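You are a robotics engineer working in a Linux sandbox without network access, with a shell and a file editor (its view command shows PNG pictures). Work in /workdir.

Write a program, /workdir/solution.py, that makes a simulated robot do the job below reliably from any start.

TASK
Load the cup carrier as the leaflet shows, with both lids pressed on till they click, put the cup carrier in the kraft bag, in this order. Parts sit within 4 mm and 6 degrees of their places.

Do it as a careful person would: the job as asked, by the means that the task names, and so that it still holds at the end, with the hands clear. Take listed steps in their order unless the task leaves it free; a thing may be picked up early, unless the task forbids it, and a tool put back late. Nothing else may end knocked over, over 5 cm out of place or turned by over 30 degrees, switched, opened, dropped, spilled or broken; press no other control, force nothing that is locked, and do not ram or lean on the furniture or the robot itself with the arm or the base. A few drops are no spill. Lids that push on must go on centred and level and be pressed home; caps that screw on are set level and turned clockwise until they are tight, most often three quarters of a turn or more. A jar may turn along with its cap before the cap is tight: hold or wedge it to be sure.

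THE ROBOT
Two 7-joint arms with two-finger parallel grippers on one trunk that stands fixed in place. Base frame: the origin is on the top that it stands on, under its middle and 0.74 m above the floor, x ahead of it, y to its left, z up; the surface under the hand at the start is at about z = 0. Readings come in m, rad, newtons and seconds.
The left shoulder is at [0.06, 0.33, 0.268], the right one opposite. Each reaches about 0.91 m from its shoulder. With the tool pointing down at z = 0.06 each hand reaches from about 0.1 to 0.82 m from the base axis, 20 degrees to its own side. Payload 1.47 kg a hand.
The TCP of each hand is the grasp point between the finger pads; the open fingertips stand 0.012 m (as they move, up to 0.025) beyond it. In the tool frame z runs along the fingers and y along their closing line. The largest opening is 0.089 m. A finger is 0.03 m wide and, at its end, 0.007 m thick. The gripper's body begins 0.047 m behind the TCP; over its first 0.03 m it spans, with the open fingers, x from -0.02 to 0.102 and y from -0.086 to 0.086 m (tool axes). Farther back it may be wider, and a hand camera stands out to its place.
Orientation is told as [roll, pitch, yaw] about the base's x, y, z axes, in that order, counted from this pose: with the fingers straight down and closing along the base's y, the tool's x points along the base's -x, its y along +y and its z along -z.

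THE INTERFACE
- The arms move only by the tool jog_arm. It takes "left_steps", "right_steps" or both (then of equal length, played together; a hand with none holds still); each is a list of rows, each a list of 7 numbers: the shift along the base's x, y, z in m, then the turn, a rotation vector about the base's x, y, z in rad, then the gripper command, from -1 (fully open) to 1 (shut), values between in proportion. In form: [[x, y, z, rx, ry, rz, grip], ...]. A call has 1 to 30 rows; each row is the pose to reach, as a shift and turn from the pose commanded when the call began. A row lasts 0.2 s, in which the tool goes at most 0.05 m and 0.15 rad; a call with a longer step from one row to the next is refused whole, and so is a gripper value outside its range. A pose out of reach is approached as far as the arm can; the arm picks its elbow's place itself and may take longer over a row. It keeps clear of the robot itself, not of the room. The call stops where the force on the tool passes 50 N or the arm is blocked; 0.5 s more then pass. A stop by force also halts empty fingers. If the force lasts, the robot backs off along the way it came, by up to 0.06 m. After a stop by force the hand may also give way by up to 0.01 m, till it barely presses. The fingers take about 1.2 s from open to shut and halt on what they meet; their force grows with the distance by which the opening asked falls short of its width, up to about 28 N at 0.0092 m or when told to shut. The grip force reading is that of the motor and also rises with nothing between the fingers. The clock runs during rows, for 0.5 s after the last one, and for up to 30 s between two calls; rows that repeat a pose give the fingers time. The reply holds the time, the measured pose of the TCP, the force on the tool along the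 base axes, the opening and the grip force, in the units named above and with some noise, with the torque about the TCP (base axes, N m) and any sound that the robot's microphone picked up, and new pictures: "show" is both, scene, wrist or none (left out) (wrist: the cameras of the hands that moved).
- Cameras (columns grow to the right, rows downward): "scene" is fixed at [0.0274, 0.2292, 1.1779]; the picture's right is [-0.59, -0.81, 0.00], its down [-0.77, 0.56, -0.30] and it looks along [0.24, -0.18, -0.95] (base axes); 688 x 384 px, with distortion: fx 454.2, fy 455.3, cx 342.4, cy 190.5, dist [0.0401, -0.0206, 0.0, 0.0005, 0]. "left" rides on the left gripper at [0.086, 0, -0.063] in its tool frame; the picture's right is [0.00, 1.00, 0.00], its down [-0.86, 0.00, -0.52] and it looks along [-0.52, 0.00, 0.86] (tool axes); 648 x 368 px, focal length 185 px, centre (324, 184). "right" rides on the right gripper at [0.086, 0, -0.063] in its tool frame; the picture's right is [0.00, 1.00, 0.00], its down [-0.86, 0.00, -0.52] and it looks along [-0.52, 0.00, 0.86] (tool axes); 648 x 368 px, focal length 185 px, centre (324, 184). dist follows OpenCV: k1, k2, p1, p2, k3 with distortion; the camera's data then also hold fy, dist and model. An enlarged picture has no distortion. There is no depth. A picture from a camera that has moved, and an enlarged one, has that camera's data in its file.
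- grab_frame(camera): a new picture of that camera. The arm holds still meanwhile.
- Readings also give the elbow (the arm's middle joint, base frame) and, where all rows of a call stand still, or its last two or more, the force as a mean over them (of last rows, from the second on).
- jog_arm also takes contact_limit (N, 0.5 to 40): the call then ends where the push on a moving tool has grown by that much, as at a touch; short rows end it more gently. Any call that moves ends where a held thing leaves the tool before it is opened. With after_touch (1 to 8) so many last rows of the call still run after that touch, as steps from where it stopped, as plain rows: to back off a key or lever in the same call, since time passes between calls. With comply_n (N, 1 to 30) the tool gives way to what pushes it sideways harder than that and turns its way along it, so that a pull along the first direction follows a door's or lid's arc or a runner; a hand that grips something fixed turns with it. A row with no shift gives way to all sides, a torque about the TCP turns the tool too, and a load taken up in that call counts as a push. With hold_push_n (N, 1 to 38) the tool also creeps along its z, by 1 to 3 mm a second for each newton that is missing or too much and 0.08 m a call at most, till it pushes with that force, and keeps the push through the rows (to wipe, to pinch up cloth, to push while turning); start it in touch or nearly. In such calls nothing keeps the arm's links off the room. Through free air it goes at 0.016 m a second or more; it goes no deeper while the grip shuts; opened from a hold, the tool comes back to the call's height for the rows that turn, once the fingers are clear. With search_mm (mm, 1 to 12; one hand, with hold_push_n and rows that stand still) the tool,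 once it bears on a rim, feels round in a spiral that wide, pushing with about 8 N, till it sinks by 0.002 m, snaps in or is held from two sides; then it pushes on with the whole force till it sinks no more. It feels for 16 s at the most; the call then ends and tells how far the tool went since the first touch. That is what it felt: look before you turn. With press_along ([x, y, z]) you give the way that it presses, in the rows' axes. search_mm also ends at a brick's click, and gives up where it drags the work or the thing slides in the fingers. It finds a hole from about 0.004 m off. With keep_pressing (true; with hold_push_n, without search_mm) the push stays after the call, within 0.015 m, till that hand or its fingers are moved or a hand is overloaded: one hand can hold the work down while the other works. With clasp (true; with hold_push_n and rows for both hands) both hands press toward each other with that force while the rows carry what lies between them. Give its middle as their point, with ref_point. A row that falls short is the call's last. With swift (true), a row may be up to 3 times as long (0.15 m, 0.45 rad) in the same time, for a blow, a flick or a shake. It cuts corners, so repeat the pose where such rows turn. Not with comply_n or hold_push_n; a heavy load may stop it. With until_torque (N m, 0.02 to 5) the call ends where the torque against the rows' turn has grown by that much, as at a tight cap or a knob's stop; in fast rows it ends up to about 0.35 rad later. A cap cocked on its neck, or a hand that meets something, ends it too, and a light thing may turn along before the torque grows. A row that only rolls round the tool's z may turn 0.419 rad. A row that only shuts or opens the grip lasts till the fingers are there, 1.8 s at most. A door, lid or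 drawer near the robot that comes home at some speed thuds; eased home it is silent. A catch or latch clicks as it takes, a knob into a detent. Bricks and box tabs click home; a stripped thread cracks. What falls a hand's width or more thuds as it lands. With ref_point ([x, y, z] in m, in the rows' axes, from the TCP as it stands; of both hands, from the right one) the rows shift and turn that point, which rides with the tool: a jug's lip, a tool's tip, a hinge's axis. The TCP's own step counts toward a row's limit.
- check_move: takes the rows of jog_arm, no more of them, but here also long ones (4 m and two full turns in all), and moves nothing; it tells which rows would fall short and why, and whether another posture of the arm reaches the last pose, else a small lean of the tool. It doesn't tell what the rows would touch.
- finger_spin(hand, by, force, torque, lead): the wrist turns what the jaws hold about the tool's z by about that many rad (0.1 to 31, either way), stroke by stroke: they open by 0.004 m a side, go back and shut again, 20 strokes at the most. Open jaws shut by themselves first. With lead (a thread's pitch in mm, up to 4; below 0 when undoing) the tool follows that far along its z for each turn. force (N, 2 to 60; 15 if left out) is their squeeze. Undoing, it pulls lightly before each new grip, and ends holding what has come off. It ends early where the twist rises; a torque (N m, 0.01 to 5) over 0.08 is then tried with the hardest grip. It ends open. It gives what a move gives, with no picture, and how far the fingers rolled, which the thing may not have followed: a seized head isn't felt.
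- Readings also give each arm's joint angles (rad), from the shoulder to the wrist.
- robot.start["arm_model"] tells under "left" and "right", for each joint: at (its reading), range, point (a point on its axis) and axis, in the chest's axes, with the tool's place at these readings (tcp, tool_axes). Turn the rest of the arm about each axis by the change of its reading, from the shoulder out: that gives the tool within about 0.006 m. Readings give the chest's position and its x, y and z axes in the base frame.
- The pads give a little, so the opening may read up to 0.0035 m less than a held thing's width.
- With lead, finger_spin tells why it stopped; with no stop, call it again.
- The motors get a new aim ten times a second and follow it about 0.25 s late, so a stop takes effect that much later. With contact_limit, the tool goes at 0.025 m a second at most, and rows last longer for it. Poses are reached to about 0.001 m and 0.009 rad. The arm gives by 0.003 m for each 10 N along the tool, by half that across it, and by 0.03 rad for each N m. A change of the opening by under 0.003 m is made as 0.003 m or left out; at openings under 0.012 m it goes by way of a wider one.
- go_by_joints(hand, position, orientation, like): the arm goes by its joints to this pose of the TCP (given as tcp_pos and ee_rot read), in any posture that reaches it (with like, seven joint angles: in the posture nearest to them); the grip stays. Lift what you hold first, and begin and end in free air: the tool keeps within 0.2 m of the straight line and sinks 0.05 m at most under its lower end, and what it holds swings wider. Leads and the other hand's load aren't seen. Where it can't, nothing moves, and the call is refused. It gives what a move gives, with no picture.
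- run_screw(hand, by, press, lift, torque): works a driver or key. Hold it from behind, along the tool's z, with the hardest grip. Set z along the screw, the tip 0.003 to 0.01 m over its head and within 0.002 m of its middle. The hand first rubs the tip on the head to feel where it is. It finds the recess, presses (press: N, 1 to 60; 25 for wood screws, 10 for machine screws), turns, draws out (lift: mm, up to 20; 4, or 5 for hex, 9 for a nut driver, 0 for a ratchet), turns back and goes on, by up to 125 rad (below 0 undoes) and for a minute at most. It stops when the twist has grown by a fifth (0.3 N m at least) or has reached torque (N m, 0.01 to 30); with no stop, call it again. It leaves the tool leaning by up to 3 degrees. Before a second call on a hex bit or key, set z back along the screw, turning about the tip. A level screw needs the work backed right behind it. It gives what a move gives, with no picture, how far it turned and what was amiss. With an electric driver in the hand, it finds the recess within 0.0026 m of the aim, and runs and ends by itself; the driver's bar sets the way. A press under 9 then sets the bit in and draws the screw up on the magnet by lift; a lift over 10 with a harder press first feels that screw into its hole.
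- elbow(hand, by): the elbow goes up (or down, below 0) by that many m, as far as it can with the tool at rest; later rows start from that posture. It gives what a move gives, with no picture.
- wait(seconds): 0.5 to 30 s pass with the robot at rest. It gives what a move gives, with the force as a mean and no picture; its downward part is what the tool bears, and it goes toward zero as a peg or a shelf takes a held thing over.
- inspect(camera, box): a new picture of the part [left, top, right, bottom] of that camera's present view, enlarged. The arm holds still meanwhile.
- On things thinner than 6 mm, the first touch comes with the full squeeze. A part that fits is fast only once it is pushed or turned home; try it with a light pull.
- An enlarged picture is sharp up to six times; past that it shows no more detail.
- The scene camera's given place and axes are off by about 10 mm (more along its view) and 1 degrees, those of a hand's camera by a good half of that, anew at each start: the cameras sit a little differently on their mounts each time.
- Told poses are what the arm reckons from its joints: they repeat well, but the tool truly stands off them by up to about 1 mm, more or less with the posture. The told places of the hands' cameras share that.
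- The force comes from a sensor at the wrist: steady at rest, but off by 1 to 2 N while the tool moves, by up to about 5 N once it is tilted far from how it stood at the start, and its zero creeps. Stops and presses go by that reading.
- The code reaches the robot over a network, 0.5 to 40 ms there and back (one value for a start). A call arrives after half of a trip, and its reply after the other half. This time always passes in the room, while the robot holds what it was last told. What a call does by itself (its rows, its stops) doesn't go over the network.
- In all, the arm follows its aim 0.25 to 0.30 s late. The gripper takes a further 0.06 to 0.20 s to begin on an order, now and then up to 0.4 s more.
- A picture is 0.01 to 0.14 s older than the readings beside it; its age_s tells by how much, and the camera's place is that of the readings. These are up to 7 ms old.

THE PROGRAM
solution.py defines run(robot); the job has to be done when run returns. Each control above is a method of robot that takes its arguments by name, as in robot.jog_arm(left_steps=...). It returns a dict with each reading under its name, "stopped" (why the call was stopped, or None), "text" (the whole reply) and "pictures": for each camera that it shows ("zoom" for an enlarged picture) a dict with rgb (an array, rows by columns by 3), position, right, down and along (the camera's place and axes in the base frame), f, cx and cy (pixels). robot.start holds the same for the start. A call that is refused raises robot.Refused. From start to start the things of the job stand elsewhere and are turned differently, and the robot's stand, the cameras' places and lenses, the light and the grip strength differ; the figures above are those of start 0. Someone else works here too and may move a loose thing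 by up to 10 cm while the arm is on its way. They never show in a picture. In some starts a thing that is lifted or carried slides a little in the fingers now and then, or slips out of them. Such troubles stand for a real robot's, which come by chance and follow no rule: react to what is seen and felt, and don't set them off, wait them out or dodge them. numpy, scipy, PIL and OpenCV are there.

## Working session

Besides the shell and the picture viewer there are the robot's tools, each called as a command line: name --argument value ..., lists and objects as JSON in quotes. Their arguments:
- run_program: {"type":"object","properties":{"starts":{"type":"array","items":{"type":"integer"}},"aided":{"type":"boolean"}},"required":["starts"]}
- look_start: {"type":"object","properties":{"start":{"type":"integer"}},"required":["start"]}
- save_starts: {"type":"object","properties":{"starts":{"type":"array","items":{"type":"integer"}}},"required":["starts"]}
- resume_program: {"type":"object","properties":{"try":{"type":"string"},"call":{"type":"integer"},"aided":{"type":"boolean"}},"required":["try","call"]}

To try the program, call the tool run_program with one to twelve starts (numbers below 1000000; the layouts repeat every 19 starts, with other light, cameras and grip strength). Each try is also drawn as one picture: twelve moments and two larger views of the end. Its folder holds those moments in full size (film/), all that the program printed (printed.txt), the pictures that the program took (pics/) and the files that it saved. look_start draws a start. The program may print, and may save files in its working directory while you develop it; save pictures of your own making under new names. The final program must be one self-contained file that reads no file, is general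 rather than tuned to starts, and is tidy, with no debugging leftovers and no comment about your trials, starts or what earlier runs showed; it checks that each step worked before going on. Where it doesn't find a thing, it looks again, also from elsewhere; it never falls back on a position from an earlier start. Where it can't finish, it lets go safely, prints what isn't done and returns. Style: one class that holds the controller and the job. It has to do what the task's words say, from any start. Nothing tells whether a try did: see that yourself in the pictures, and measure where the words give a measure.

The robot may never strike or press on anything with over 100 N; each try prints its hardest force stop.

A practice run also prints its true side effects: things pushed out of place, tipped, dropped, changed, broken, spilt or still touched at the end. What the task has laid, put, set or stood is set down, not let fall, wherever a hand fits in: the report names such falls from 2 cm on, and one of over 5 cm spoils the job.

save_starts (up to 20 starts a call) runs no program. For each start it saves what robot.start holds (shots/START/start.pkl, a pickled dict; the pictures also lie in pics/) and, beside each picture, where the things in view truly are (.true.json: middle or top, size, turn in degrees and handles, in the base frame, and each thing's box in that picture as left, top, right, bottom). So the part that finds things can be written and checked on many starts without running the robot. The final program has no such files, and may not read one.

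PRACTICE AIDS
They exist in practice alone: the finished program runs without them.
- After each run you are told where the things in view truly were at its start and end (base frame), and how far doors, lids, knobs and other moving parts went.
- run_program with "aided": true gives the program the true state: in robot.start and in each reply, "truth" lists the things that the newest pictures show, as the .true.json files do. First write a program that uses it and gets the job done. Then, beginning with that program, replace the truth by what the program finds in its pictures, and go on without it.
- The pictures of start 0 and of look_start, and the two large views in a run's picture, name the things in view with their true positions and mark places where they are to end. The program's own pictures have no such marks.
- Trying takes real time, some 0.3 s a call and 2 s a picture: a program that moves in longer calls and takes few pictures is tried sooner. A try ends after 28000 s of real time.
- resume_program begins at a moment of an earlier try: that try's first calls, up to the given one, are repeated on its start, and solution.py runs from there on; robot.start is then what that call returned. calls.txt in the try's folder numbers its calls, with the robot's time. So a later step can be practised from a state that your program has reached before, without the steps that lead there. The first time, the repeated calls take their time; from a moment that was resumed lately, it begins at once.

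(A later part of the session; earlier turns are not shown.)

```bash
        """Where between two corners the views look most like such a thing in each of the rests: (likeness, frame)."""
        shapes = [turned(rest, facing_edges(kind, moved(np.linalg.inv(rest), Z * 0.4)) if lean(rest) else np.concatenate(CURVES[kind][0]))
                  for rest in rests]
        size = max(np.linalg.norm(shape["point"][:, :2], axis=1).max() for shape in shapes)
        cell = 0.002 if size < 0.09 else 0.003 if size < 0.13 else 0.006
        border, cells, fields, found = int(size / cell) + 2, ((np.array(high) - low) / cell).astype(int), {}, []
        for rest, edges in zip(rests, shapes):
            step = 0.005 if lean(rest) else 0.001
            levels = [(round(point[2] / step) * step, tuple(tone)) for point, tone in zip(edges["point"], edges["tone"])]
            for level in set(levels) - set(fields):
                fields[level] = self.slopes(views, np.subtract(low, border * cell), cells + 2 * border, cell, *level)
            best, yaws = np.zeros((2, *cells), np.float32)
            turns = 360 if lean(rest) or kind in ("carrier", "leaflet") else 180 if kind in ("stand", "bag", "napkin") else 1
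            for yaw in np.radians(np.arange(0, turns, 4)):
                score, shape = np.zeros(cells, np.float32), turned(pose(turn=Z * yaw), edges)
                for (i, j), rise, level in zip(np.rint(shape["point"][:, :2] / cell).astype(int) + border, unit(shape["rise"][:, :2]), levels):
                    for slope, share in zip(fields[level], rise):
                        cv2.scaleAdd(slope[i:i + cells[0], j:j + cells[1]], share / len(edges), score, score)
                yaws[score > best] = yaw
                best = np.maximum(best, score)
            peaks = np.argwhere((best == maximum_filter(best, int(max(size * (not lean(rest)), 0.02) / cell))) & (best > 0.02))
            found += [(best[tuple(peak)], pose((*(low + cell * peak), 0), Z * yaws[tuple(peak)]) @ rest)
                      for peak in sorted(peaks, key=lambda peak: -best[tuple(peak)])[:6]]
        return found
''')
E
cat > src/60_find.py <<'E'

    def find(self, kind, views, low, high, rests=ROUND[:1], leeway=STANDING):
        """What the views show of a kind between two corners, clear of the known things: (score, frame), the surest first."""
        solids, found = [solid for other in self.things for solid in placed(other.frame, SOLIDS[other.kind])], []
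        body = np.vstack([SKINS[kind], Z * 0.005])
        for likeness, frame in self.candidates(kind, views, low, high, rests):
            thing = Thing(kind, frame)
            score = self.fit(thing, views, 0.02 if kind in ("leaflet", "bag") else 0.006, leeway)
            if kind == "bag" and thing.frame[0, 0] < 0:
                thing.frame = thing.frame @ ROUND[12]
            if distance(moved(thing.frame, body), solids + [TABLE]).min() > -0.004:
                found.append((score * likeness ** 0.5, score, thing.frame))
        return [(score, frame) for _, score, frame in sorted(found, key=lambda entry: -entry[0]) if score > SURE]

    def redness(self, cup, views):
        """How much redder than green the dot on a cup looks."""
        values = []
        for view in views:
            pixels, depth = self.project(view, moved(cup.frame, np.array([(0, 0, 0.115), (0.015, 0, 0.115)])))
            if depth[0] > 0.05 and (np.abs(pixels - view.size / 2) < view.size / 2 - 2).all():
                dot, white = view.rgb[tuple(np.rint(pixels).astype(int).T[::-1])] + 10.0
                values.append(RED @ (dot / white))
        return np.median(values)

    # ------------------------------------------------------------------------------ looking

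    def look(self):
        hand = self.working
        self.call("wait", seconds=0.5)
        return View(hand, self.robot.grab_frame(camera=hand)["pictures"][hand], self.tool(hand), self.reply[hand + "_grip_width"])

    def close_up(self, view, points, border=10):
        """An enlarged picture of these points from where a view was just taken."""
        pixels, _ = self.project(view, points)
        low, high = np.clip([pixels.min(0) - border, pixels.max(0) + border], 0, view.size)
        half = np.maximum((high - low) / 2, view.size / 10)
        middle = np.clip((low + high) / 2, half, view.size - half)
        box = np.r_[middle - half, middle + half].astype(int).tolist()
        return View(view.hand, self.robot.inspect(camera=view.hand, box=box)["pictures"]["zoom"], view.tool, self.reply[view.hand + "_grip_width"])

    def sweep(self, hand, spot, detail=None):
        """Views from all round a spot on the table, and if some points are given close-ups of them too."""
        self.use(hand)
        postures, views = [], []
        for k in range(5):
            stance = pose(Z * 0.34, Y * 0.25 * (k % 3 - 1)) @ DOWN
            if self.held:
                stance = pose((0, 0.2 if self.held.kind == "carrier" else 0.05, headroom(self.held.kind, np.eye(4)))) @ self.way.tool
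            posture = self.plain_posture(hand, pose((*spot, 0), Z * (0.4 * np.pi * k + 3 * spot[1])) @ stance)
            if posture is not None and self.transit_gap(hand, posture[None])[0] > 0:
                postures.append(posture)
        for posture in sorted(postures, key=lambda posture: posture[6], reverse=bool(self.joints(hand)[6] > 0)):
            if self.travel(hand, posture):
                views.append(self.look())
                if detail is not None:
                    views.append(self.close_up(views[-1], detail))
        return views

    def survey(self):
        """Calibrate both cameras and find all things, looking from more spots until none is missing or in doubt."""
        views, near = [], np.array([-0.15, -0.75])
        for hand, spots in SPOTS.items():
            own = self.sweep(hand, spots[0]) + self.sweep(hand, spots[1])
            if self.calibrate(hand, own) < 40:
                raise Unfinished(f"the {hand} camera shows too little to be calibrated")
            views += own
        self.things = [Thing("leaflet", frame) for _, frame in self.find("leaflet", views, near, (0.8, 0.9))[:1]]
        for more, sure in (([("left", 2), ("left", 3)], 0.42), ([("left", 4), ("right", 3), ("right", 2), ("right", 4)], SURE)):
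            views += [view for hand, number in more for view in self.sweep(hand, SPOTS[hand][number])]
            self.things = []
            for kind, count in COUNTS.items():
                found = self.find(kind, views, near, (0.8 if kind == "leaflet" else 0.62, 0.85))
                for score, frame in found:
                    apart = all(np.linalg.norm(frame[:2, 3] - other.frame[:2, 3]) > 0.02 for other in self.all(kind))
                    if apart and len(self.all(kind)) < count and score > sure:
                        self.things.append(Thing(kind, frame))
            missing = [kind for kind, count in COUNTS.items() if len(self.all(kind)) < count]
            if not missing:
                break
        else:
            raise Unfinished("these are not to be seen: " + ", ".join(missing))
        stand = self.all("stand")[0]
        stocks = [[Thing(kind, turn @ pose(place), stand) for kind, place in STOCK] for turn in ROUND[::12]]
        self.things += max(stocks, key=lambda stock: sum(self.fit(thing, views, 0.004, SEATED) for thing in stock))
        for _ in range(2):
            for hand in SIDE:
                self.refine_mount(hand, views)
            for thing in self.things:
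                self.fit(thing, views, 0.004, SEATED if thing.base else STANDING)
        for cup, colour in zip(sorted(self.all("cup"), key=lambda cup: self.redness(cup, views)), ("green", "red")):
            cup.colour = colour
        self.ground = Delaunay(np.vstack([moved(thing.frame, SKINS[thing.kind])[:, :2] for thing in self.things if thing.kind != "leaflet"]))

    def confirm(self, thing, views, reach, leeway):
        """Fit a thing to views if they agree with it; tells False where they should show it and do not."""
        before, shown = thing.place, self.shown(thing, views)
        if self.fit(thing, views, reach, leeway) > SURE:
            return True
        thing.place = before
        return shown < 0.25 or thing in self.vouched

    def watch(self, thing):
        """Measure a thing from where the hand stands, and see that those around it are still in place."""
        view, missing = self.look(), []
        for other in self.things:
            if not (other.base or other.kind == "leaflet" or other is self.held or np.linalg.norm(other.frame[:2, 3] - thing.frame[:2, 3]) > 0.3):
                before = other.place
                if not self.confirm(other, [view], 0.006, STANDING):
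                    missing.append(other)
                if not thing.rests_on(other):
                    other.place = before
        if missing:
            raise Missing(*missing)
        if thing.kind == "bag":
            return view
        before, points = thing.frame, moved(thing.frame, SKINS[thing.kind])
        close = self.close_up(view, points[points[:, 2] < 0.06] if thing.kind == "carrier" else points)
        if not self.confirm(thing, [close], 0.004, SEATED if thing.base else NEARBY):
            raise Missing(thing)
        if not thing.base:
            # Its height is known, so a seeming change of height is the camera's error along the line of sight.
            camera = self.camera(view)
            sight = points.mean(0) - camera[:3, 3]
            error = sight * (thing.frame[2, 3] - before[2, 3]) / min(sight[2], -0.03)
            thing.frame = pose(-error) @ thing.frame
            if abs(before[2, 3]) < 0.001:
                self.mounts[view.hand][:3] -= 0.4 * np.clip(error @ camera[:3, :3], -0.002, 0.002)
        return view

    def check_load(self, thing, views):
        """See that the parts that go along with a thing are still in their places."""
        missing = [part for part in self.things if part.base is thing and not self.confirm(part, views, 0.004, SEATED)]
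        if missing:
            raise Missing(*missing)

    def search(self, thing, views, spot, radius):
        """The score and frame of the likeliest way in which a thing rests near a spot."""
        everything, self.things = self.things, [other for other in self.things if not other.rests_on(thing)]
        flat, propped = FALLEN.get(thing.kind, ([], []))
        found = self.find(thing.kind, views, spot - radius, spot + radius, [np.eye(4)] + flat)
        if propped and radius < 0.2:
            found += [(score - 0.05, frame) for score, frame in self.find(thing.kind, views, spot - radius, spot + radius, propped, PROPPED)]
        self.things = everything
        return max(found, key=lambda entry: entry[0], default=(0, None))

    def find_again(self, thing):
        """Look for a thing from all round its last place, and from farther spots if need be; tells whether it is seen."""
        last, spot, views = thing.frame, moved(thing.frame, SKINS[thing.kind]).mean(0)[:2], []
        hands = [self.working] if self.held else sorted(SIDE, key=lambda side: np.linalg.norm(spot - self.arms[side].shoulder[:2]))
        home = self.arms[hands[0]].shoulder[:2] + (0.25, 0)
        lookouts = [(hands[0], spot + share * (home - spot), spot, radius) for share, radius in ((0, 0.15), (0.5, 0.19))]
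        lookouts += sorted(((hand, np.array(far), np.array(far), 0.25) for hand in hands for far in SPOTS[hand]),
                           key=lambda lookout: np.linalg.norm(lookout[1] - spot))[:0 if thing.base and thing.base.kind != "stand" else None]
        self.vouched.append(thing)
        for hand, stance, middle, radius in lookouts:
            views = views[-6:] + self.sweep(hand, stance, moved(pose((*middle, 0)), 0.8 * radius * ROUND[:, :3, 0]))
            if len(views) < 6:
                continue
            stays = self.fit(thing, views, 0.006, SEATED if thing.base else STANDING)
            score, frame = self.search(thing, views, middle, radius) if stays < 0.55 else (0, None)
            if score > max(stays + 0.08, SURE + 0.1):
                backward = thing.kind == "stand" and frame[:3, 0] @ last[:3, 0] < 0
                thing.base, thing.place = None, frame @ ROUND[12 * backward]
            elif stays < SURE + 0.07:
                thing.frame = last
                continue
            self.check_load(thing, views)
            return True
        return False
E
./build.sh dev/trace.py; python3 -c "
import sys; sys.path.insert(0,'dev')
from sol import *
print({k:len(v) for k,v in SIDE_HOLDS.items()})
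for k,v in SIDE_HOLDS.items(): print(k,[(round(w.point[2],3),round(np.degrees(lean(w.tool@DOWN))),int(np.sign(w.tool[2,0]))) for w in v])"
```

```text
{'vial': 20, 'napkin': 20, 'cup': 10, 'straw': 30}
vial [(np.float64(0.055), 90, 1), (np.float64(0.055), 90, -1), (np.float64(0.035), 90, 1), (np.float64(0.035), 90, -1), (np.float64(0.055), 76, 1), (np.float64(0.055), 76, -1), (np.float64(0.035), 76, 1), (np.float64(0.035), 76, -1), (np.float64(0.055), 61, 1), (np.float64(0.055), 61, -1), (np.float64(0.035), 61, 1), (np.float64(0.035), 61, -1), (np.float64(0.055), 50, 1), (np.float64(0.055), 50, -1), (np.float64(0.035), 50, 1), (np.float64(0.035), 50, -1), (np.float64(0.055), 38, 1), (np.float64(0.055), 38, -1), (np.float64(0.035), 38, 1), (np.float64(0.035), 38, -1)]
napkin [(np.float64(0.07), 90, 1), (np.float64(0.07), 90, -1), (np.float64(0.045), 90, 1), (np.float64(0.045), 90, -1), (np.float64(0.07), 76, 1), (np.float64(0.07), 76, -1), (np.float64(0.045), 76, 1), (np.float64(0.045), 76, -1), (np.float64(0.07), 61, 1), (np.float64(0.07), 61, -1), (np.float64(0.045), 61, 1), (np.float64(0.045), 61, -1), (np.float64(0.07), 50, 1), (np.float64(0.07), 50, -1), (np.float64(0.045), 50, 1), (np.float64(0.045), 50, -1), (np.float64(0.07), 38, 1), (np.float64(0.07), 38, -1), (np.float64(0.045), 38, 1), (np.float64(0.045), 38, -1)]
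cup [(np.float64(0.075), 90, 1), (np.float64(0.075), 90, -1), (np.float64(0.075), 76, 1), (np.float64(0.075), 76, -1), (np.float64(0.075), 61, 1), (np.float64(0.075), 61, -1), (np.float64(0.075), 50, 1), (np.float64(0.075), 50, -1), (np.float64(0.075), 38, 1), (np.float64(0.075), 38, -1)]
straw [(np.float64(0.125), 90, 1), (np.float64(0.125), 90, -1), (np.float64(0.1), 90, 1), (np.float64(0.1), 90, -1), (np.float64(0.07), 90, 1), (np.float64(0.07), 90, -1), (np.float64(0.125), 76, 1), (np.float64(0.125), 76, -1), (np.float64(0.1), 76, 1), (np.float64(0.1), 76, -1), (np.float64(0.07), 76, 1), (np.float64(0.07), 76, -1), (np.float64(0.125), 61, 1), (np.float64(0.125), 61, -1), (np.float64(0.1), 61, 1), (np.float64(0.1), 61, -1), (np.float64(0.07), 61, 1), (np.float64(0.07), 61, -1), (np.float64(0.125), 50, 1), (np.float64(0.125), 50, -1), (np.float64(0.1), 50, 1), (np.float64(0.1), 50, -1), (np.float64(0.07), 50, 1), (np.float64(0.07), 50, -1), (np.float64(0.125), 38, 1), (np.float64(0.125), 38, -1), (np.float64(0.1), 38, 1), (np.float64(0.1), 38, -1), (np.float64(0.07), 38, 1), (np.float64(0.07), 38, -1)]
```

```bash
cd /workdir && ls . src dev && wc -l src/* dev/* && cat build.sh && cat src/00_head* src/10_things*
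```

```text
.:
build.sh
cams.py
data
dev
ov.py
pics
runs
shots
solution.py
src
start0

dev:
b2.py
ba0.py
ba1.py
base.py
c1.py
d1.py
e1.py
e2.py
e3.py
e4.py
e5.py
e6.py
errs.py
fake.py
g1.py
grid.py
kin.py
leaf.py
lidexp.py
lidexp2.py
m1.py
m2.py
m3.py
ovl.py
p1.py
par.sh
pl.py
s1.py
sheet.py
show.py
sol.py
tr.sh
trace.py
x5r.npy

src:
00_head.py
10_things.py
12_edges.py
15_class.py
20_kin.py
30_motion.py
40_plan.py
50_see.py
60_find.py
70_job.py
   178 src/00_head.py
    79 src/10_things.py
   134 src/12_edges.py
    76 src/15_class.py
    98 src/20_kin.py
   128 src/30_motion.py
   128 src/40_plan.py
   186 src/50_see.py
   169 src/60_find.py
   218 src/70_job.py
    29 dev/b2.py
    51 dev/ba0.py
    59 dev/ba1.py
    43 dev/base.py
    10 dev/c1.py
    13 dev/d1.py
    16 dev/e1.py
    19 dev/e2.py
    22 dev/e3.py
    26 dev/e4.py
    34 dev/e5.py
    15 dev/e6.py
    17 dev/errs.py
    67 dev/fake.py
    44 dev/g1.py
    18 dev/grid.py
    21 dev/kin.py
    21 dev/leaf.py
    26 dev/lidexp.py
    23 dev/lidexp2.py
    23 dev/m1.py
    13 dev/m2.py
     9 dev/m3.py
    26 dev/ovl.py
    36 dev/p1.py
     3 dev/par.sh
    27 dev/pl.py
    32 dev/s1.py
    10 dev/sheet.py
     7 dev/show.py
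  1394 dev/sol.py
     3 dev/tr.sh
   116 dev/trace.py
     1 dev/x5r.npy
  3668 total
#!/bin/sh
# usage: build.sh [extra files]  -> solution.py
cd /workdir; cat src/[0-9]*.py > dev/sol.py; cat dev/sol.py "$@" > solution.py
"""Load the cup carrier as the leaflet shows, then put it in the kraft bag.

The hand cameras are calibrated on the scene, every thing is found by its edges, and each part is
measured again before it is gripped, in the fingers and over its place. One arm works at a time
while the other is parked behind the table. Lengths are in m, angles in rad, poses are 4 x 4
matrices, and the frame of a thing has its origin under the middle of its foot.
"""
import heapq
from collections import Counter
from itertools import combinations, islice, product
from types import SimpleNamespace

import cv2
import numpy as np
from scipy.ndimage import gaussian_filter1d, maximum_filter
from scipy.optimize import least_squares
from scipy.spatial import Delaunay
from scipy.spatial.distance import cdist
from scipy.spatial.transform import Rotation

X, Y, Z = np.eye(3)
DOWN = np.diag([-1.0, 1.0, -1.0, 1.0])
SIDE = {"left": 1, "right": -1}
OTHER = {"left": "right", "right": "left"}
OPEN = 0.089
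RELEASE = 0.011


# ---------------------------------------------------------------------------------- geometry

def pose(shift=(0, 0, 0), turn=(0, 0, 0)):
    """The pose made of a shift and a rotation vector."""
    matrix = np.eye(4)
    matrix[:3, :3] = Rotation.from_rotvec(np.array(turn, float)).as_matrix()
    matrix[:3, 3] = shift
    return matrix


def moved(frame, points):
    return points @ frame[:3, :3].T + frame[:3, 3]


def turn_between(start, end):
    """The rotation vector, in base axes, that takes one pose's axes to another's."""
    return Rotation.from_matrix(end[..., :3, :3] @ np.swapaxes(start[..., :3, :3], -1, -2)).as_rotvec()


def lean(frame):
    return np.arccos(np.clip(frame[..., 2, 2], -1, 1))


def about(point, turn):
    """The turn about a point, as a pose."""
    return pose(point, turn) @ pose(-np.array(point))


def steadied(frame, pivot):
    """A frame with a slight lean taken out by a turn about one of its own points."""
    if lean(frame) > 0.15:
        return frame
    return pose(moved(frame, pivot), Z * np.arctan2(frame[1, 0] - frame[0, 1], frame[0, 0] + frame[1, 1])) @ pose(-pivot)


def unit(vectors):
    return vectors / np.maximum(np.linalg.norm(vectors, axis=-1, keepdims=True), 1e-12)


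def block(x, y, z, corner=0.0):
    """A solid spanning these ranges, its upright edges rounded: (pose, half sizes, corner radius)."""
    spans = np.array([x, y, z], float)
    return pose(spans.mean(1)), np.abs(spans[:, 1] - spans[:, 0]) / 2, corner


def post(radius, low, high, x=0.0):
    return block((x - radius, x + radius), (-radius, radius), (low, high), radius)


def placed(frame, solids):
    return [(frame @ at, half, corner) for at, half, corner in solids]


def distance(points, solids):
    """Signed distance from points to the nearest of the solids."""
    nearest = np.full(points.shape[:-1], 1.0)
    for at, half, corner in solids:
        x, y, z = np.moveaxis(np.abs((points - at[:3, 3]) @ at[:3, :3]) - half + [corner, corner, 0], -1, 0)
        side = np.hypot(np.maximum(x, 0), np.maximum(y, 0)) + np.minimum(np.maximum(x, y), 0) - corner
        gap = np.hypot(np.maximum(side, 0), np.maximum(z, 0)) + np.minimum(np.maximum(side, z), 0)
        nearest = np.minimum(nearest, gap)
    return nearest


def hidden(points, eye, solids, grown):
    """Which points the solids, grown by so much, hide from the eye."""
    result = np.zeros(len(points), bool)
    for at, half, corner in solids:
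        start, half = (eye - at[:3, 3]) @ at[:3, :3], np.maximum(half + grown, 3e-4)
        ray = (points - eye) @ at[:3, :3] + 1e-12
        cuts = np.sort([(half - start) / ray, (-half - start) / ray], 0)
        enter, leave = np.maximum(cuts[0].max(1), 0), np.minimum(cuts[1].min(1), 1)
        if corner and abs(corner + grown - half[0]) < 1e-6:
            nearest = np.clip(-ray[:, :2] @ start[:2] / (ray[:, :2] ** 2).sum(1), enter, leave)
            leave[np.hypot(*(start + nearest[:, None] * ray)[:, :2].T) > half[0]] = -1
        result |= enter < leave
    return result


def skin(solids, spacing):
    """Points spread over the surfaces of solids."""
    clouds = []
    for at, half, corner in solids:
        grid = np.stack(np.meshgrid(*[np.linspace(-h, h, int(2 * h / spacing) + 2) for h in half]), -1).reshape(-1, 3)
        grid = grid[(np.abs(grid) > half - 1e-9).any(1)]
        core = np.clip(grid[:, :2], corner - half[:2], half[:2] - corner)
        out = grid[:, :2] - core
        grid[:, :2] = core + unit(out) * np.minimum(np.linalg.norm(out, axis=1, keepdims=True), corner)
        clouds.append(moved(at, grid))
    return np.vstack(clouds)


def beads(start, end, radius):
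    """Spheres (x, y, z, radius) that fill a capsule."""
    count = int(np.linalg.norm(np.subtract(end, start)) / (0.8 * radius)) + 2
    return np.c_[np.linspace(start, end, count), np.full(count, radius)]


# ---------------------------------------------------------------------------------- the robot's shape

# Capsules of the left arm with all joints at zero, from its shoulder: (joints before it, from, to, radius).
LINKS = (
    (0, (0, 0, -0.25), (0, 0, -0.11), 0.052),
    (0, (-0.05, 0, -0.245), (-0.09, 0, -0.245), 0.025),
    (1, (0, 0, -0.11), (0, 0, 0), 0.049),
    (2, (0, -0.066, 0), (0, -0.066, 0.1), 0.05),
    (2, (0, -0.03, 0.1), (0, 0, 0.11), 0.048),
    (2, (0, 0, 0.14), (0, 0, 0.2), 0.047),
    (3, (0, 0, 0.23), (0.0525, -0.025, 0.293), 0.047),
    (4, (0.0525, 0.02, 0.293), (0.0525, 0.068, 0.293), 0.046),
    (4, (0.03, 0.068, 0.32), (-0.025, 0.06, 0.38), 0.044),
    (4, (-0.025, 0, 0.38), (-0.025, 0, 0.47), 0.041),
    (5, (-0.025, 0.02, 0.5), (-0.025, 0.065, 0.56), 0.036),
    (5, (-0.025, 0.065, 0.59), (-0.025, 0.06, 0.635), 0.04),
    (6, (-0.025, 0, 0.635), (-0.101, 0, 0.64), 0.044),
    (6, (-0.101, 0, 0.67), (-0.101, 0, 0.72), 0.04),
)
MAST = np.vstack([beads((0, 0, 0.1), (-0.19, 0, 0.77), 0.027), beads((-0.13, 0, 0.09), (0.04, 0, 0.09), 0.037),
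                  beads((-0.01, 0, 0.02), (-0.01, 0, 0.04), 0.056), beads((-0.13, -0.04, 0.8), (-0.13, 0.04, 0.8), 0.07)])
HAND_BODY = [block((-0.026, 0.035), (-0.053, 0.053), (-0.083, -0.047), 0.012),
             block((-0.038, 0.038), (-0.053, 0.053), (-0.175, -0.083), 0.025),
             block((-0.058, -0.03), (-0.016, 0.016), (-0.125, -0.08)), post(0.039, -0.25, -0.175)]
HAND_CAMERA = [block((0.072, 0.112), (-0.017, 0.017), (-0.102, -0.06)),
               block((0.035, 0.08), (-0.008, 0.008), (-0.13, -0.088))]
HAND_SKIN = skin(HAND_BODY + HAND_CAMERA, 0.012)


def fingertip(opening):
    """How far the fingertips stand beyond the TCP."""
    return np.sqrt(0.0547 ** 2 - (opening / 2 - 0.0095) ** 2) - 0.03


def fingers(opening):
    tip, pad = fingertip(opening), opening / 2
    steps = ((0.016, 0.007, tip, tip - 0.008), (0.016, 0.0145, tip - 0.008, tip - 0.046),
             (0.014, 0.028, tip - 0.046, tip - 0.058), (0.014, 0.052 - 0.09 * opening, tip - 0.058, -0.085))
    return [block((-wide, wide), (side * pad, side * (pad + thick)), (front, back))
            for side in (1, -1) for wide, thick, front, back in steps]


def hand_beads(opening):
    """A coarse cover of the hand by spheres, in the tool frame."""
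    tip, pad = fingertip(opening), opening / 2
    parts = [beads((-0.04, 0, -0.1), (0.093, 0, -0.082), 0.024)]
    for side in (1, -1):
        parts += [beads((0.004, side * 0.02, -0.075), (0, side * 0.014, -0.14), 0.037),
                  beads((0, side * (pad + 0.004), tip - 0.014), (0, side * (pad + 0.006), tip - 0.045), 0.016),
                  beads((0, side * (pad + 0.018), tip - 0.06), (0, side * (pad + 0.03), -0.065), 0.017)]
    return np.vstack(parts)

# ---------------------------------------------------------------------------------- the things

BOARD = pose((0, -0.0965, 0.0095), X * 1.005)
SOLIDS = {
    "vial": [post(0.011, 0, 0.07)],
    "napkin": [block((-0.025, 0.025), (-0.007, 0.007), (0, 0.09))],
    "cup": [post(0.024, 0, 0.04), post(0.027, 0.04, 0.085), post(0.03, 0.085, 0.115)],
    "lid": [post(0.0325, 0, 0.008), post(0.026, 0.008, 0.02)],
    "straw": [post(0.005, 0, 0.15)],
    "stand": [block((-0.095, 0.095), (-0.0275, 0.0275), (0, 0.04))],
    "carrier": [block((-0.097, 0.097), (-0.057, 0.057), (0, 0.05)), block((-0.003, 0.003), (-0.049, 0.021), (0.05, 0.177))],
    "bag": [block((side * 0.088, side * 0.095), (-0.137, 0.137), (0, 0.155)) for side in (1, -1)]
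           + [block((-0.095, 0.095), (side * 0.128, side * 0.137), (0, 0.155)) for side in (1, -1)],
    "leaflet": placed(BOARD, [block((-0.21, 0.21), (0, 0.297), (-0.16, 0))]),
}
BAG_HANDLES = block((-0.095, 0.19), (-0.065, 0.065), (0.15, 0.27))
WALL = block((-2, 2), (0.08, 1), (-1, 2))
# Until the wall has been seen, the arms stay inside the nearest places where it could stand.
UNSEEN = [solid for side in (1, 0, -1) for solid in placed(pose((0.06, 0.33 * side, 0), Z * side * np.pi / 4),
                                                           [block((0.31 if side else 0.62, 1), (-2, 2), (-1, 2))])]
TABLE = block((-2, 2), (-2, 2), (-1, 0))
SKINS = {kind: skin(solids, 0.02) for kind, solids in SOLIDS.items()}
BEADS = {"vial": beads(Z * 0.008, Z * 0.06, 0.013), "straw": beads(Z * 0.006, Z * 0.145, 0.008),
         "cup": beads(Z * 0.02, Z * 0.09, 0.032), "lid": beads(Z * 0.01, Z * 0.011, 0.033),
         "napkin": np.vstack([beads((x, 0, 0.01), (x, 0, 0.08), 0.016) for x in (-0.014, 0.014)]),
         "carrier": np.vstack([beads((-0.075, y, z), (0.075, y, z), 0.027) for y in (-0.034, 0.034) for z in (0.025, 0.075, 0.125)])}
ROUND = np.array([pose(turn=Z * yaw) for yaw in np.radians(np.arange(0, 360, 15))])
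SPINS = dict.fromkeys(("napkin", "carrier"), ROUND[::12])


def holds(point, depth, width, spread, cost, turns=ROUND[:1], tilts=(0, 0.15, 0.3, 0.45, 0.6)):
    """Upright and leaning ways to pinch a thing at a point, the fingers ending so far below it."""
    ways = []
    for turn, tilt in product(turns, np.union1d(tilts, np.negative(tilts))):
        aside = np.clip(0.02 * tilt, -0.008, 0.008)
        bite = (depth - (0.016 - abs(aside)) * np.sin(abs(tilt))) / np.cos(tilt)
        tool = pose(point) @ turn @ pose(turn=Y * tilt) @ DOWN @ pose((aside, 0, bite - fingertip(width)))
        ways.append(SimpleNamespace(tool=tool, point=np.array(point), width=width, spread=spread, cost=cost * abs(tilt)))
    return sorted(ways, key=lambda way: way.cost)


def side_holds(kind, heights, depth, width, spread, turn=ROUND[0]):
    """Ways to pinch a thing that lies on its side, so that the hand can stand it up."""
    turns = turn @ pose(turn=Y * np.pi / 2) @ ROUND[::12]
    ways = [way for height in heights for way in holds(Z * height, depth, width, spread, 0.2, turns, (0, 0.25, 0.5, 0.7, 0.9))
            if way.tool[2, 2] < 0.01 and distance(moved(way.tool, HAND_SKIN), SOLIDS[kind]).min() > 0.004]
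    return sorted(ways, key=lambda way: way.cost)


HOLDS = {
    "vial": holds((0, 0, 0.061), 0.009, 0.022, 0.042, 0.5),
    "napkin": holds((0, 0, 0.083), 0.007, 0.05, 0.064, 0.3, ROUND[6:7]),
    "cup": holds((0, 0, 0.107), 0.011, 0.059, 0.082, 1),
    "lid": holds((0, 0, 0.015), 0.0052, 0.052, 0.074, 1.3),
    "straw": holds((0, 0, 0.139), 0.009, 0.01, 0.028, 0.7),
    "carrier": holds((0, -0.014, 0.165), 0.011, 0.006, 0.022, 1, ROUND[6::12]),
}
SIDE_HOLDS = {
    "vial": side_holds("vial", (0.055, 0.035), 0.009, 0.022, 0.038),
    "napkin": side_holds("napkin", (0.07, 0.045), 0.0058, 0.05, 0.064, ROUND[6]),
    "cup": side_holds("cup", (0.075,), 0.014, 0.055, 0.08),
    "straw": side_holds("straw", (0.125, 0.1, 0.07), 0.004, 0.01, 0.024),
}


def headroom(kind, frame):
    """How far a thing has to rise from this frame to pass over all others."""
    return (0.22 if kind == "lid" else 0.19) - moved(frame, SKINS[kind])[:, 2].min()


# The leaflet: the order of the parts and their seats in the carrier, the red cup's first.
ORDER = ("vial", "napkin", "cup", "lid", "straw", "carrier")
SEATS = {"vial": [(0.049, 0.036, 0.012), (-0.049, 0.036, 0.012)], "napkin": [(0, 0.036, 0.012)],
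         "cup": [(-0.0515, -0.0175, 0.012), (0.0515, -0.0175, 0.012)], "straw": [(0.08, 0.036, 0.012), (-0.08, 0.036, 0.012)]}
APPROACH = {"vial": 0.046, "napkin": 0.046, "cup": 0.05, "lid": 0.03, "straw": 0.046, "carrier": 0.17}
STOCK = [("napkin", (0.05, 0, 0.005)), ("straw", (-0.025, 0, 0.005)), ("straw", (-0.075, 0, 0.005))]
COUNTS = {"leaflet": 1, "bag": 1, "carrier": 1, "stand": 1, "cup": 2, "lid": 2, "vial": 2}
SPOTS = {"right": [(0.3, -0.28), (0.26, -0.06), (0.3, -0.5), (0.42, -0.1), (0.1, -0.58)],
         "left": [(0.26, 0.06), (0.3, 0.28), (0.25, 0.52), (0.08, 0.58), (0.42, 0.2)]}
```

```bash
cd /workdir && cat src/12_edges* src/15_class* src/20_kin*
```

```text
# ---------------------------------------------------------------------------------- their edges

# An edge point has a place, a tangent, a direction in which its mix of colours (tone) rises, a
# direction from which it can be seen (none for the flank of a round body) and a weight for the
# opposite contrast, which an outline can have. Round things are drawn with their x toward the eye.
EDGE = np.dtype([(name, float, 3) for name in ("point", "tangent", "rise", "facing", "tone")] + [("flip", float)])
WHITE, KRAFT, AMBER = np.array([0, 0.4, 0.6]), np.array([0.4, 0.6, 0]), np.array([0, 1.5, -1.5])
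RED = np.array([1, -1, 0])


def edge(point, tangent, rise, facing, tone, flip):
    edges = np.zeros(len(point), EDGE)
    for name, value in zip(EDGE.names, (point, tangent, rise, facing, tone, flip)):
        edges[name] = value
    return edges


def ring(radius, height, tone, centre=(0, 0), side=0, flip=0.0):
    """A level circle with more of the tone inside or above it: all of it, its near (1) or its far side (-1)."""
    angles = np.linspace(-1.3, 1.3, int(8 + radius * 400)) if side else np.arange(0, 1, 1 / int(12 + radius * 800)) * 2 * np.pi
    out = np.c_[np.cos(angles), np.sin(angles), 0 * angles] * (side or 1)
    return edge(radius * out + (*centre, height), np.cross(Z, out), Z if side > 0 else -out, out if side > 0 else Z, tone, flip)


def ends(top, foot, height, top_tone, foot_tone):
    """What a round body with these radii shows of its two ends once it lies on its side."""
    upper, lower = ring(top, height, -top_tone, side=1, flip=0.4), ring(foot, 0, foot_tone, side=-1, flip=0.4)
    upper["facing"], lower["facing"] = unit(upper["facing"] - 2 * Z), -Z
    return np.concatenate([upper, lower])


def flanks(low, high, tone, flip=0.5):
    """Both outlines of a round body between two (radius, height) pairs."""
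    radius, height = np.linspace(low, high, int(3 + (high[1] - low[1]) * 200))[1:-1].T
    slope = (high[0] - low[0]) / (high[1] - low[1])
    return np.concatenate([edge(np.c_[0 * radius, side * radius, height], (0, side * slope, 1), -side * Y, 0, tone, flip) for side in (1, -1)])


def line(start, end, rise, facing, tone, flip=0.0, trim=0.003):
    along = unit(np.subtract(end, start))
    count = int(2 + 55 * np.linalg.norm(np.subtract(end, start)) ** 0.75)
    return edge(np.linspace(start + trim * along, end - trim * along, count), along, rise, facing, tone, flip)


def square(x, y, height, tone, centre=(0, 0), facing=(0, 1), flip=0.0, trim=0.003):
    """A level rectangle with more of the tone inside, seen from a mix of (outside, above)."""
    corners = np.array([(x, y, 0), (-x, y, 0), (-x, -y, 0), (x, -y, 0), (x, y, 0)]) + (*centre, height)
    return np.concatenate([line(start, end, -out, facing[0] * out + facing[1] * Z, tone, flip, trim)
                           for start, end, out in zip(corners, corners[1:], (Y, -X, -Y, X))])


def uprights(x, y, low, high, tone, centre=(0, 0), flip=0.5):
    """The upright edges of a thin slab that lies along x, as seen on each of its two faces."""
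    return np.concatenate([line(np.add((end * x, face * y, low), (*centre, 0)), np.add((end * x, face * y, high), (*centre, 0)),
                                -end * X, face * Y, tone, flip) for end in (1, -1) for face in (1, -1)])


def turned(frame, edges):
    edges = edges.copy()
    edges["point"] = moved(frame, edges["point"])
    for name in ("tangent", "rise", "facing"):
        edges[name] = edges[name] @ frame[:3, :3].T
    return edges


# The first list of each kind holds the edges that the search looks for, the second those that only sharpen the fit.
CURVES = {
    "vial": ([ring(0.0113, 0.069, WHITE, flip=0.4)],
             [ring(0.0113, 0.0557, WHITE - AMBER, side=1), flanks((0.0113, 0.056), (0.0113, 0.069), WHITE),
              flanks((0.0108, 0), (0.0108, 0.056), AMBER, 0.2), ring(0.0108, 0.0013, AMBER, side=1, flip=0.2),
              ends(0.0113, 0.0108, 0.069, WHITE, AMBER)]),
    "cup": ([ring(0.0303, 0.115, WHITE, flip=0.4), ring(0.0252, 0.115, -WHITE), ring(0.0224, 0.115, WHITE), ring(0.0079, 0.115, -WHITE)],
            [ring(0.0285, 0.102, WHITE, side=1), ring(0.0277, 0.0866, -WHITE, side=1), ring(0.0263, 0.0594, WHITE, side=1),
             flanks((0.0263, 0.06), (0.0277, 0.086), WHITE), flanks((0.0225, 0), (0.0256, 0.058), -WHITE),
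             ends(0.0303, 0.0225, 0.115, WHITE, -WHITE)]),
    "lid": ([ring(0.0322, 0.0057, WHITE, flip=0.3), ring(0.0038, 0.015, -WHITE, flip=0.4)],
            [ring(0.0322, 0, WHITE, side=1, flip=0.5), ring(0.0249, 0.0197, WHITE, flip=0.5), ring(0.0208, 0.0197, -WHITE, flip=0.5)]),
    "straw": ([ring(0.0043, 0.15, WHITE, flip=0.4)],
              [ring(0.005, 0.13, WHITE, side=1), ring(0.005, 0.1222, -WHITE, side=1), flanks((0.005, 0.13), (0.005, 0.15), WHITE),
               flanks((0.005, 0), (0.005, 0.122), WHITE), ring(0.0045, 0.001, WHITE, side=1, flip=0.4), ends(0.0045, 0.0045, 0.15, WHITE, WHITE)]),
    "napkin": ([square(0.025, 0.007, 0.0894, WHITE, flip=0.4, trim=0.002)],
               [square(0.025, 0.007, 0.0565, WHITE, facing=(1, 0)), square(0.025, 0.007, 0.0335, -WHITE, facing=(1, 0)),
                square(0.025, 0.007, 0, WHITE, facing=(1, 0), flip=0.4), uprights(0.025, 0.007, 0.056, 0.09, WHITE),
                uprights(0.025, 0.007, 0, 0.0335, WHITE)]),
    "stand": ([square(0.095, 0.0275, 0.0393, KRAFT, trim=0.008)], [square(0.095, 0.0275, 0.0005, AMBER, facing=(1, 0), trim=0.008)]),
    "carrier": ([square(0.097, 0.057, 0.0494, KRAFT), square(0.027, 0.009, 0.0494, -KRAFT, (0, 0.036))]
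                + [ring(radius, 0.0494, -KRAFT, (side * x, y)) for side in (1, -1)
                   for x, y, radius in ((0.049, 0.036, 0.0119), (0.08, 0.036, 0.0061), (0.0515, -0.0175, 0.0265))],
                [ring(0.0335, 0.0504, -side * RED, (side * 0.0515, -0.0175)) for side in (1, -1)]
                + [line((x, -0.049, 0.177), (x, 0.021, 0.177), -np.sign(x) * X, Z, KRAFT, 0.4, 0.01) for x in (0.003, -0.003)]),
    "bag": ([square(0.079, 0.118, 0.0005, AMBER / 2 + KRAFT / 2)], []),
    "leaflet": ([turned(BOARD, square(0.21, 0.1485, 0, WHITE, (0, 0.1485), trim=0.006))], []),
}
EDGES = {kind: np.concatenate(first + second) for kind, (first, second) in CURVES.items()}


def facing_edges(kind, eye):
    """The edges of a thing that face an eye, both in its own frame."""
    edges, far = EDGES[kind].copy(), np.hypot(*eye[:2]) + 1e-9
    if kind in ("vial", "cup", "lid", "straw"):
        flank = ~edges["facing"].any(1)
        points, tangents = edges["point"][flank], edges["tangent"][flank]
        sine = (points[:, 1] + tangents[:, 1] * (eye[2] - points[:, 2])) / far
        edges["point"][flank, :2] = points[:, 1:2] * np.c_[sine, np.sqrt(np.maximum(1 - sine ** 2, 0))]
        edges["facing"][flank] = (np.abs(sine) < 0.8)[:, None] * unit(X + Z * eye[2] / far)
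        edges = turned(pose(turn=Z * np.arctan2(eye[1], eye[0])), edges)
    sight = unit(eye - edges["point"])
    return edges[((sight * edges["facing"]).sum(1) > 0.1) & (np.abs((sight * edges["tangent"]).sum(1)) < 0.97)]


def rests(kind, leans, heights=(0,)):
    """Frames of a thing that leans so much, its middle over the origin and its lowest point at one of the heights."""
    frames = []
    for angle, height in product(leans, heights):
        points = moved(pose(turn=X * angle), EDGES[kind]["point"])
        frames.append(pose((0, -(points[:, 1].min() + points[:, 1].max()) / 2, height - points[:, 2].min()), X * angle))
    return frames


# How a thing that has fallen may have come to rest, other than standing on the table: (flat, propped up).
SHELVES = (0.04, 0.05)
FALLEN = {kind: (rests(kind, [np.pi / 2], (0, *SHELVES)) + [pose(Z * height) for height in SHELVES],
                 rests(kind, (0.4, 0.7, 1, 1.3, 1.85, 2.15))) for kind in ("vial", "napkin", "straw")}
FALLEN["cup"] = rests("cup", [1.503]), rests("cup", (0.6, 0.9, 1.2))
FALLEN["lid"] = [pose(Z * height) for height in SHELVES], rests("lid", (0.3, 0.6))

# How freely a fit may shift a thing along x, y and z and turn it about them; in the fingers, those of the tool.
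STANDING = np.array([0.005, 0.005, 1e-6, 1e-6, 1e-6, 0.05])
NEARBY = np.array([0.005, 0.005, 0.002, 1e-6, 1e-6, 0.05])
SEATED = np.array([0.002, 0.002, 0.001, 0.025, 0.025, 0.01])
PROPPED = np.array([0.005, 0.005, 0.005, 0.1, 0.1, 0.05])
GRIPPED = np.array([0.0015, 0.00015, 0.0015, 0.002, 0.03, 0.002])
SURE = 0.3
class Thing:
    """Something on the table, or seated in another thing, its base."""

    def __init__(self, kind, place, base=None, colour=None):
        self.kind, self.place, self.base, self.colour = kind, place, base, colour

    @property
    def frame(self):
        return self.base.frame @ self.place if self.base else self.place

    @frame.setter
    def frame(self, frame):
        self.place = np.linalg.inv(self.base.frame) @ frame if self.base else frame

    def rests_on(self, other):
        """Whether it is the other thing or goes along with it."""
        return self is other or bool(self.base and self.base.rests_on(other))


class View:
    """A picture from a hand's camera, with the hand as it stood."""

    def __init__(self, hand, picture, tool, opening):
        self.hand, self.tool, self.fingers = hand, tool, placed(tool, fingers(opening))
        axes = np.transpose([picture[name] for name in ("right", "down", "along")])
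        self.told = pose(picture["position"], Rotation.from_matrix(axes).as_rotvec())
        self.focal, self.centre = picture["f"], np.array([picture["cx"], picture["cy"]]) - 0.5
        self.rgb = picture["rgb"]
        self.size = np.array(self.rgb.shape[1::-1])
        self.features = None


class Missing(Exception):
    """The things given are not seen where they were."""


class Unfinished(Exception):
    """The job cannot go on."""


class Packer:
    """Drives the two arms and does the job with them."""

    def __init__(self, robot):
        self.robot, self.reply = robot, robot.start
        self.arms = {hand: self.build_arm(hand) for hand in SIDE}
        for hand, arm in self.arms.items():
            arm.stops = np.array([self.folded(hand, bearing, *spot) for bearing in np.arange(-1.6, 2.9, 0.4)
                                  for spot in ((0.15, 0.58), (0.3, 0.45), (0.48, 0.45))])
            arm.other = self.folded(OTHER[hand], 2.8, 0.35, 0.5)
        self.working = "left"
        self.opening = dict.fromkeys(SIDE, OPEN)
        self.mounts = {hand: np.zeros(6) for hand in SIDE}
        self.things = []
        self.held = self.way = None
        self.hover = 0.3
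        self.ground = None
        self.clicked = False
        self.vouched, self.failures = [], []

    # ------------------------------------------------------------------------------ readings

    def call(self, control, **arguments):
        self.reply = getattr(self.robot, control)(**arguments)
        self.clicked |= "snap" in self.reply["text"]

    def all(self, kind):
        return [thing for thing in self.things if thing.kind == kind]

    def joints(self, hand):
        return np.array(self.reply[hand + "_joint angles"])

    def tool(self, hand):
        turn = Rotation.from_euler("xyz", self.reply[hand + "_ee_rot"]).as_rotvec()
        return pose(self.reply[hand + "_tcp_pos"], turn) @ DOWN


    # ------------------------------------------------------------------------------ kinematics

    def build_arm(self, hand):
        """The arm's joints, tool and cover of spheres with all joints at zero, in the base frame."""
        model = self.robot.start["arm_model"][hand]
        chest = pose(self.reply["chest position"])
        chest[:3, :3] = np.transpose(self.reply["chest axes"])
        tool = pose(model["tcp"])
        tool[:3, :3] = Rotation.from_matrix(np.transpose(model["tool_axes"])).as_matrix()
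        low, high = np.transpose(model["range"])
        high[3] = min(high[3], 2.95)
        arm = SimpleNamespace(points=moved(chest, np.array(model["point"])), tool=chest @ tool, low=low, high=high,
                              axes=unit(np.array(model["axis"]) @ chest[:3, :3].T))
        frames = self.link_frames(arm, -np.array([model["at"]]))[0]
        arm.points = np.array([moved(frame, point) for frame, point in zip(frames, arm.points)])
        arm.axes = np.einsum("nij,nj->ni", frames[:7, :3, :3], arm.axes)
        arm.tool = frames[7] @ arm.tool
        arm.shoulder = arm.points[1]
        covers = [beads(start, end, radius) for _, start, end, radius in LINKS]
        arm.beads = np.vstack(covers) * [1, SIDE[hand], 1, 1] + np.r_[arm.shoulder, 0]
        arm.links = np.repeat([link[0] for link in LINKS], [len(cover) for cover in covers])
        return arm

    @staticmethod
    def link_frames(arm, postures):
        """For each posture, how the base and the seven links have moved from the zero posture."""
        frames = [np.tile(np.eye(4), (len(postures), 1, 1))]
        for point, axis, angles in zip(arm.points, arm.axes, postures.T):
            cross = np.cross(np.eye(3), axis)
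            joint = frames[0].copy()
            joint[:, :3, :3] += np.sin(angles)[:, None, None] * cross + (1 - np.cos(angles))[:, None, None] * (cross @ cross)
            joint[:, :3, 3] = point - joint[:, :3, :3] @ point
            frames.append(frames[-1] @ joint)
        return np.stack(frames, 1)

    def tool_at(self, hand, postures):
        return self.link_frames(self.arms[hand], np.atleast_2d(postures))[:, 7] @ self.arms[hand].tool

    def solve(self, hand, tools, seeds, rounds=45):
        """Postures near the seeds that reach the tool poses, and which of them do."""
        arm, postures = self.arms[hand], np.array(seeds, float)
        for _ in range(rounds):
            frames = self.link_frames(arm, postures)
            reached = frames[:, 7] @ arm.tool
            axes = np.einsum("nkij,kj->nki", frames[:, :7, :3, :3], arm.axes)
            points = np.einsum("nkij,kj->nki", frames[:, :7, :3, :3], arm.points) + frames[:, :7, :3, 3]
            error = np.c_[tools[..., :3, 3] - reached[:, :3, 3], 0.3 * turn_between(reached, tools)]
            effect = np.concatenate([np.cross(axes, reached[:, None, :3, 3] - points), 0.3 * axes], 2)
            normal = np.swapaxes(effect, 1, 2) @ effect + 1e-4 * np.eye(6)
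            step = (effect @ np.linalg.solve(normal, error[..., None]))[..., 0]
            step /= np.maximum(1, np.abs(step).max(1, keepdims=True) / 0.3)
            postures = np.clip(postures + step, arm.low + 0.05, arm.high - 0.05)
        return postures, np.linalg.norm(error, axis=1) < 5e-4

    def plain_posture(self, hand, tool):
        """The elbow-up posture for a tool pose, or None."""
        offset = tool[:3, 3] - self.arms[hand].shoulder
        bearing = -SIDE[hand] * np.arctan2(offset[1], offset[0])
        postures, good = self.solve(hand, tool, [[bearing, 0, 0, 1.6, 0, 1.6, roll] for roll in (-2, 0, 2)])
        return min(postures[good], key=lambda q: abs(q[2]) + abs(q[4]), default=None)

    def folded(self, hand, bearing, reach, height, roll=0.0):
        """A posture with the tool upright, so far from the shoulder on a bearing counted outward."""
        arm = self.arms[hand]
        tool = pose(arm.shoulder * [1, 1, 0] + [reach, 0, height], Z * np.pi) @ DOWN
        posture = self.solve(hand, tool, [[0, 0, 0, 1.6, 0, 1.6, 0]])[0][0]
        return posture + [-bearing, 0, 0, 0, 0, 0, roll]

    # ------------------------------------------------------------------------------ clearance

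    def spheres(self, hand, postures, opening, load=None):
        """Centres for each posture, radii and link numbers of the spheres that cover an arm and its load."""
        arm = self.arms[hand]
        extra = hand_beads(opening) if load is None else np.vstack([hand_beads(opening), load])
        cover = np.vstack([arm.beads, np.c_[moved(arm.tool, extra[:, :3]), extra[:, 3]]])
        links = np.r_[arm.links, np.full(len(extra), 7)]
        frames = self.link_frames(arm, np.atleast_2d(postures))
        centres = np.concatenate([cover[links == k, :3] @ np.swapaxes(frames[:, k, :3, :3], 1, 2) + frames[:, k, None, :3, 3]
                                  for k in range(8)], 1)
        return centres, cover[:, 3], links

    def robot_gap(self, hand, postures, opening, load=None, other=None):
        """For each posture, the least gap between the arm and the rest of the robot."""
        centres, radii, links = self.spheres(hand, postures, opening, load)
        far, far_radii, _ = self.spheres(OTHER[hand], self.joints(OTHER[hand]) if other is None else other, OPEN)
        fixed = np.vstack([MAST, np.c_[far[0], far_radii]])
        moving = links > 1
        apart = links[moving, None] - links >= np.where(links[moving, None] == 7, 3, 4)
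        reach = radii[moving, None] + np.r_[np.where(links < 5, radii, -1), fixed[:, 3]]
        reach[:, :len(links)][~apart] = -1
        return np.array([(cdist(own[moving], np.vstack([own, fixed[:, :3]])) - reach).min() for own in centres])

    def room_gap(self, hand, postures, opening, solids, load=None, first_link=3, last_link=7):
        """For each posture, the least gap between these links of the arm and the solids."""
        centres, radii, links = self.spheres(hand, postures, opening, load)
        chosen = (links >= first_link) & (links <= last_link)
        return (distance(centres[:, chosen], solids) - radii[chosen]).min(1)
```

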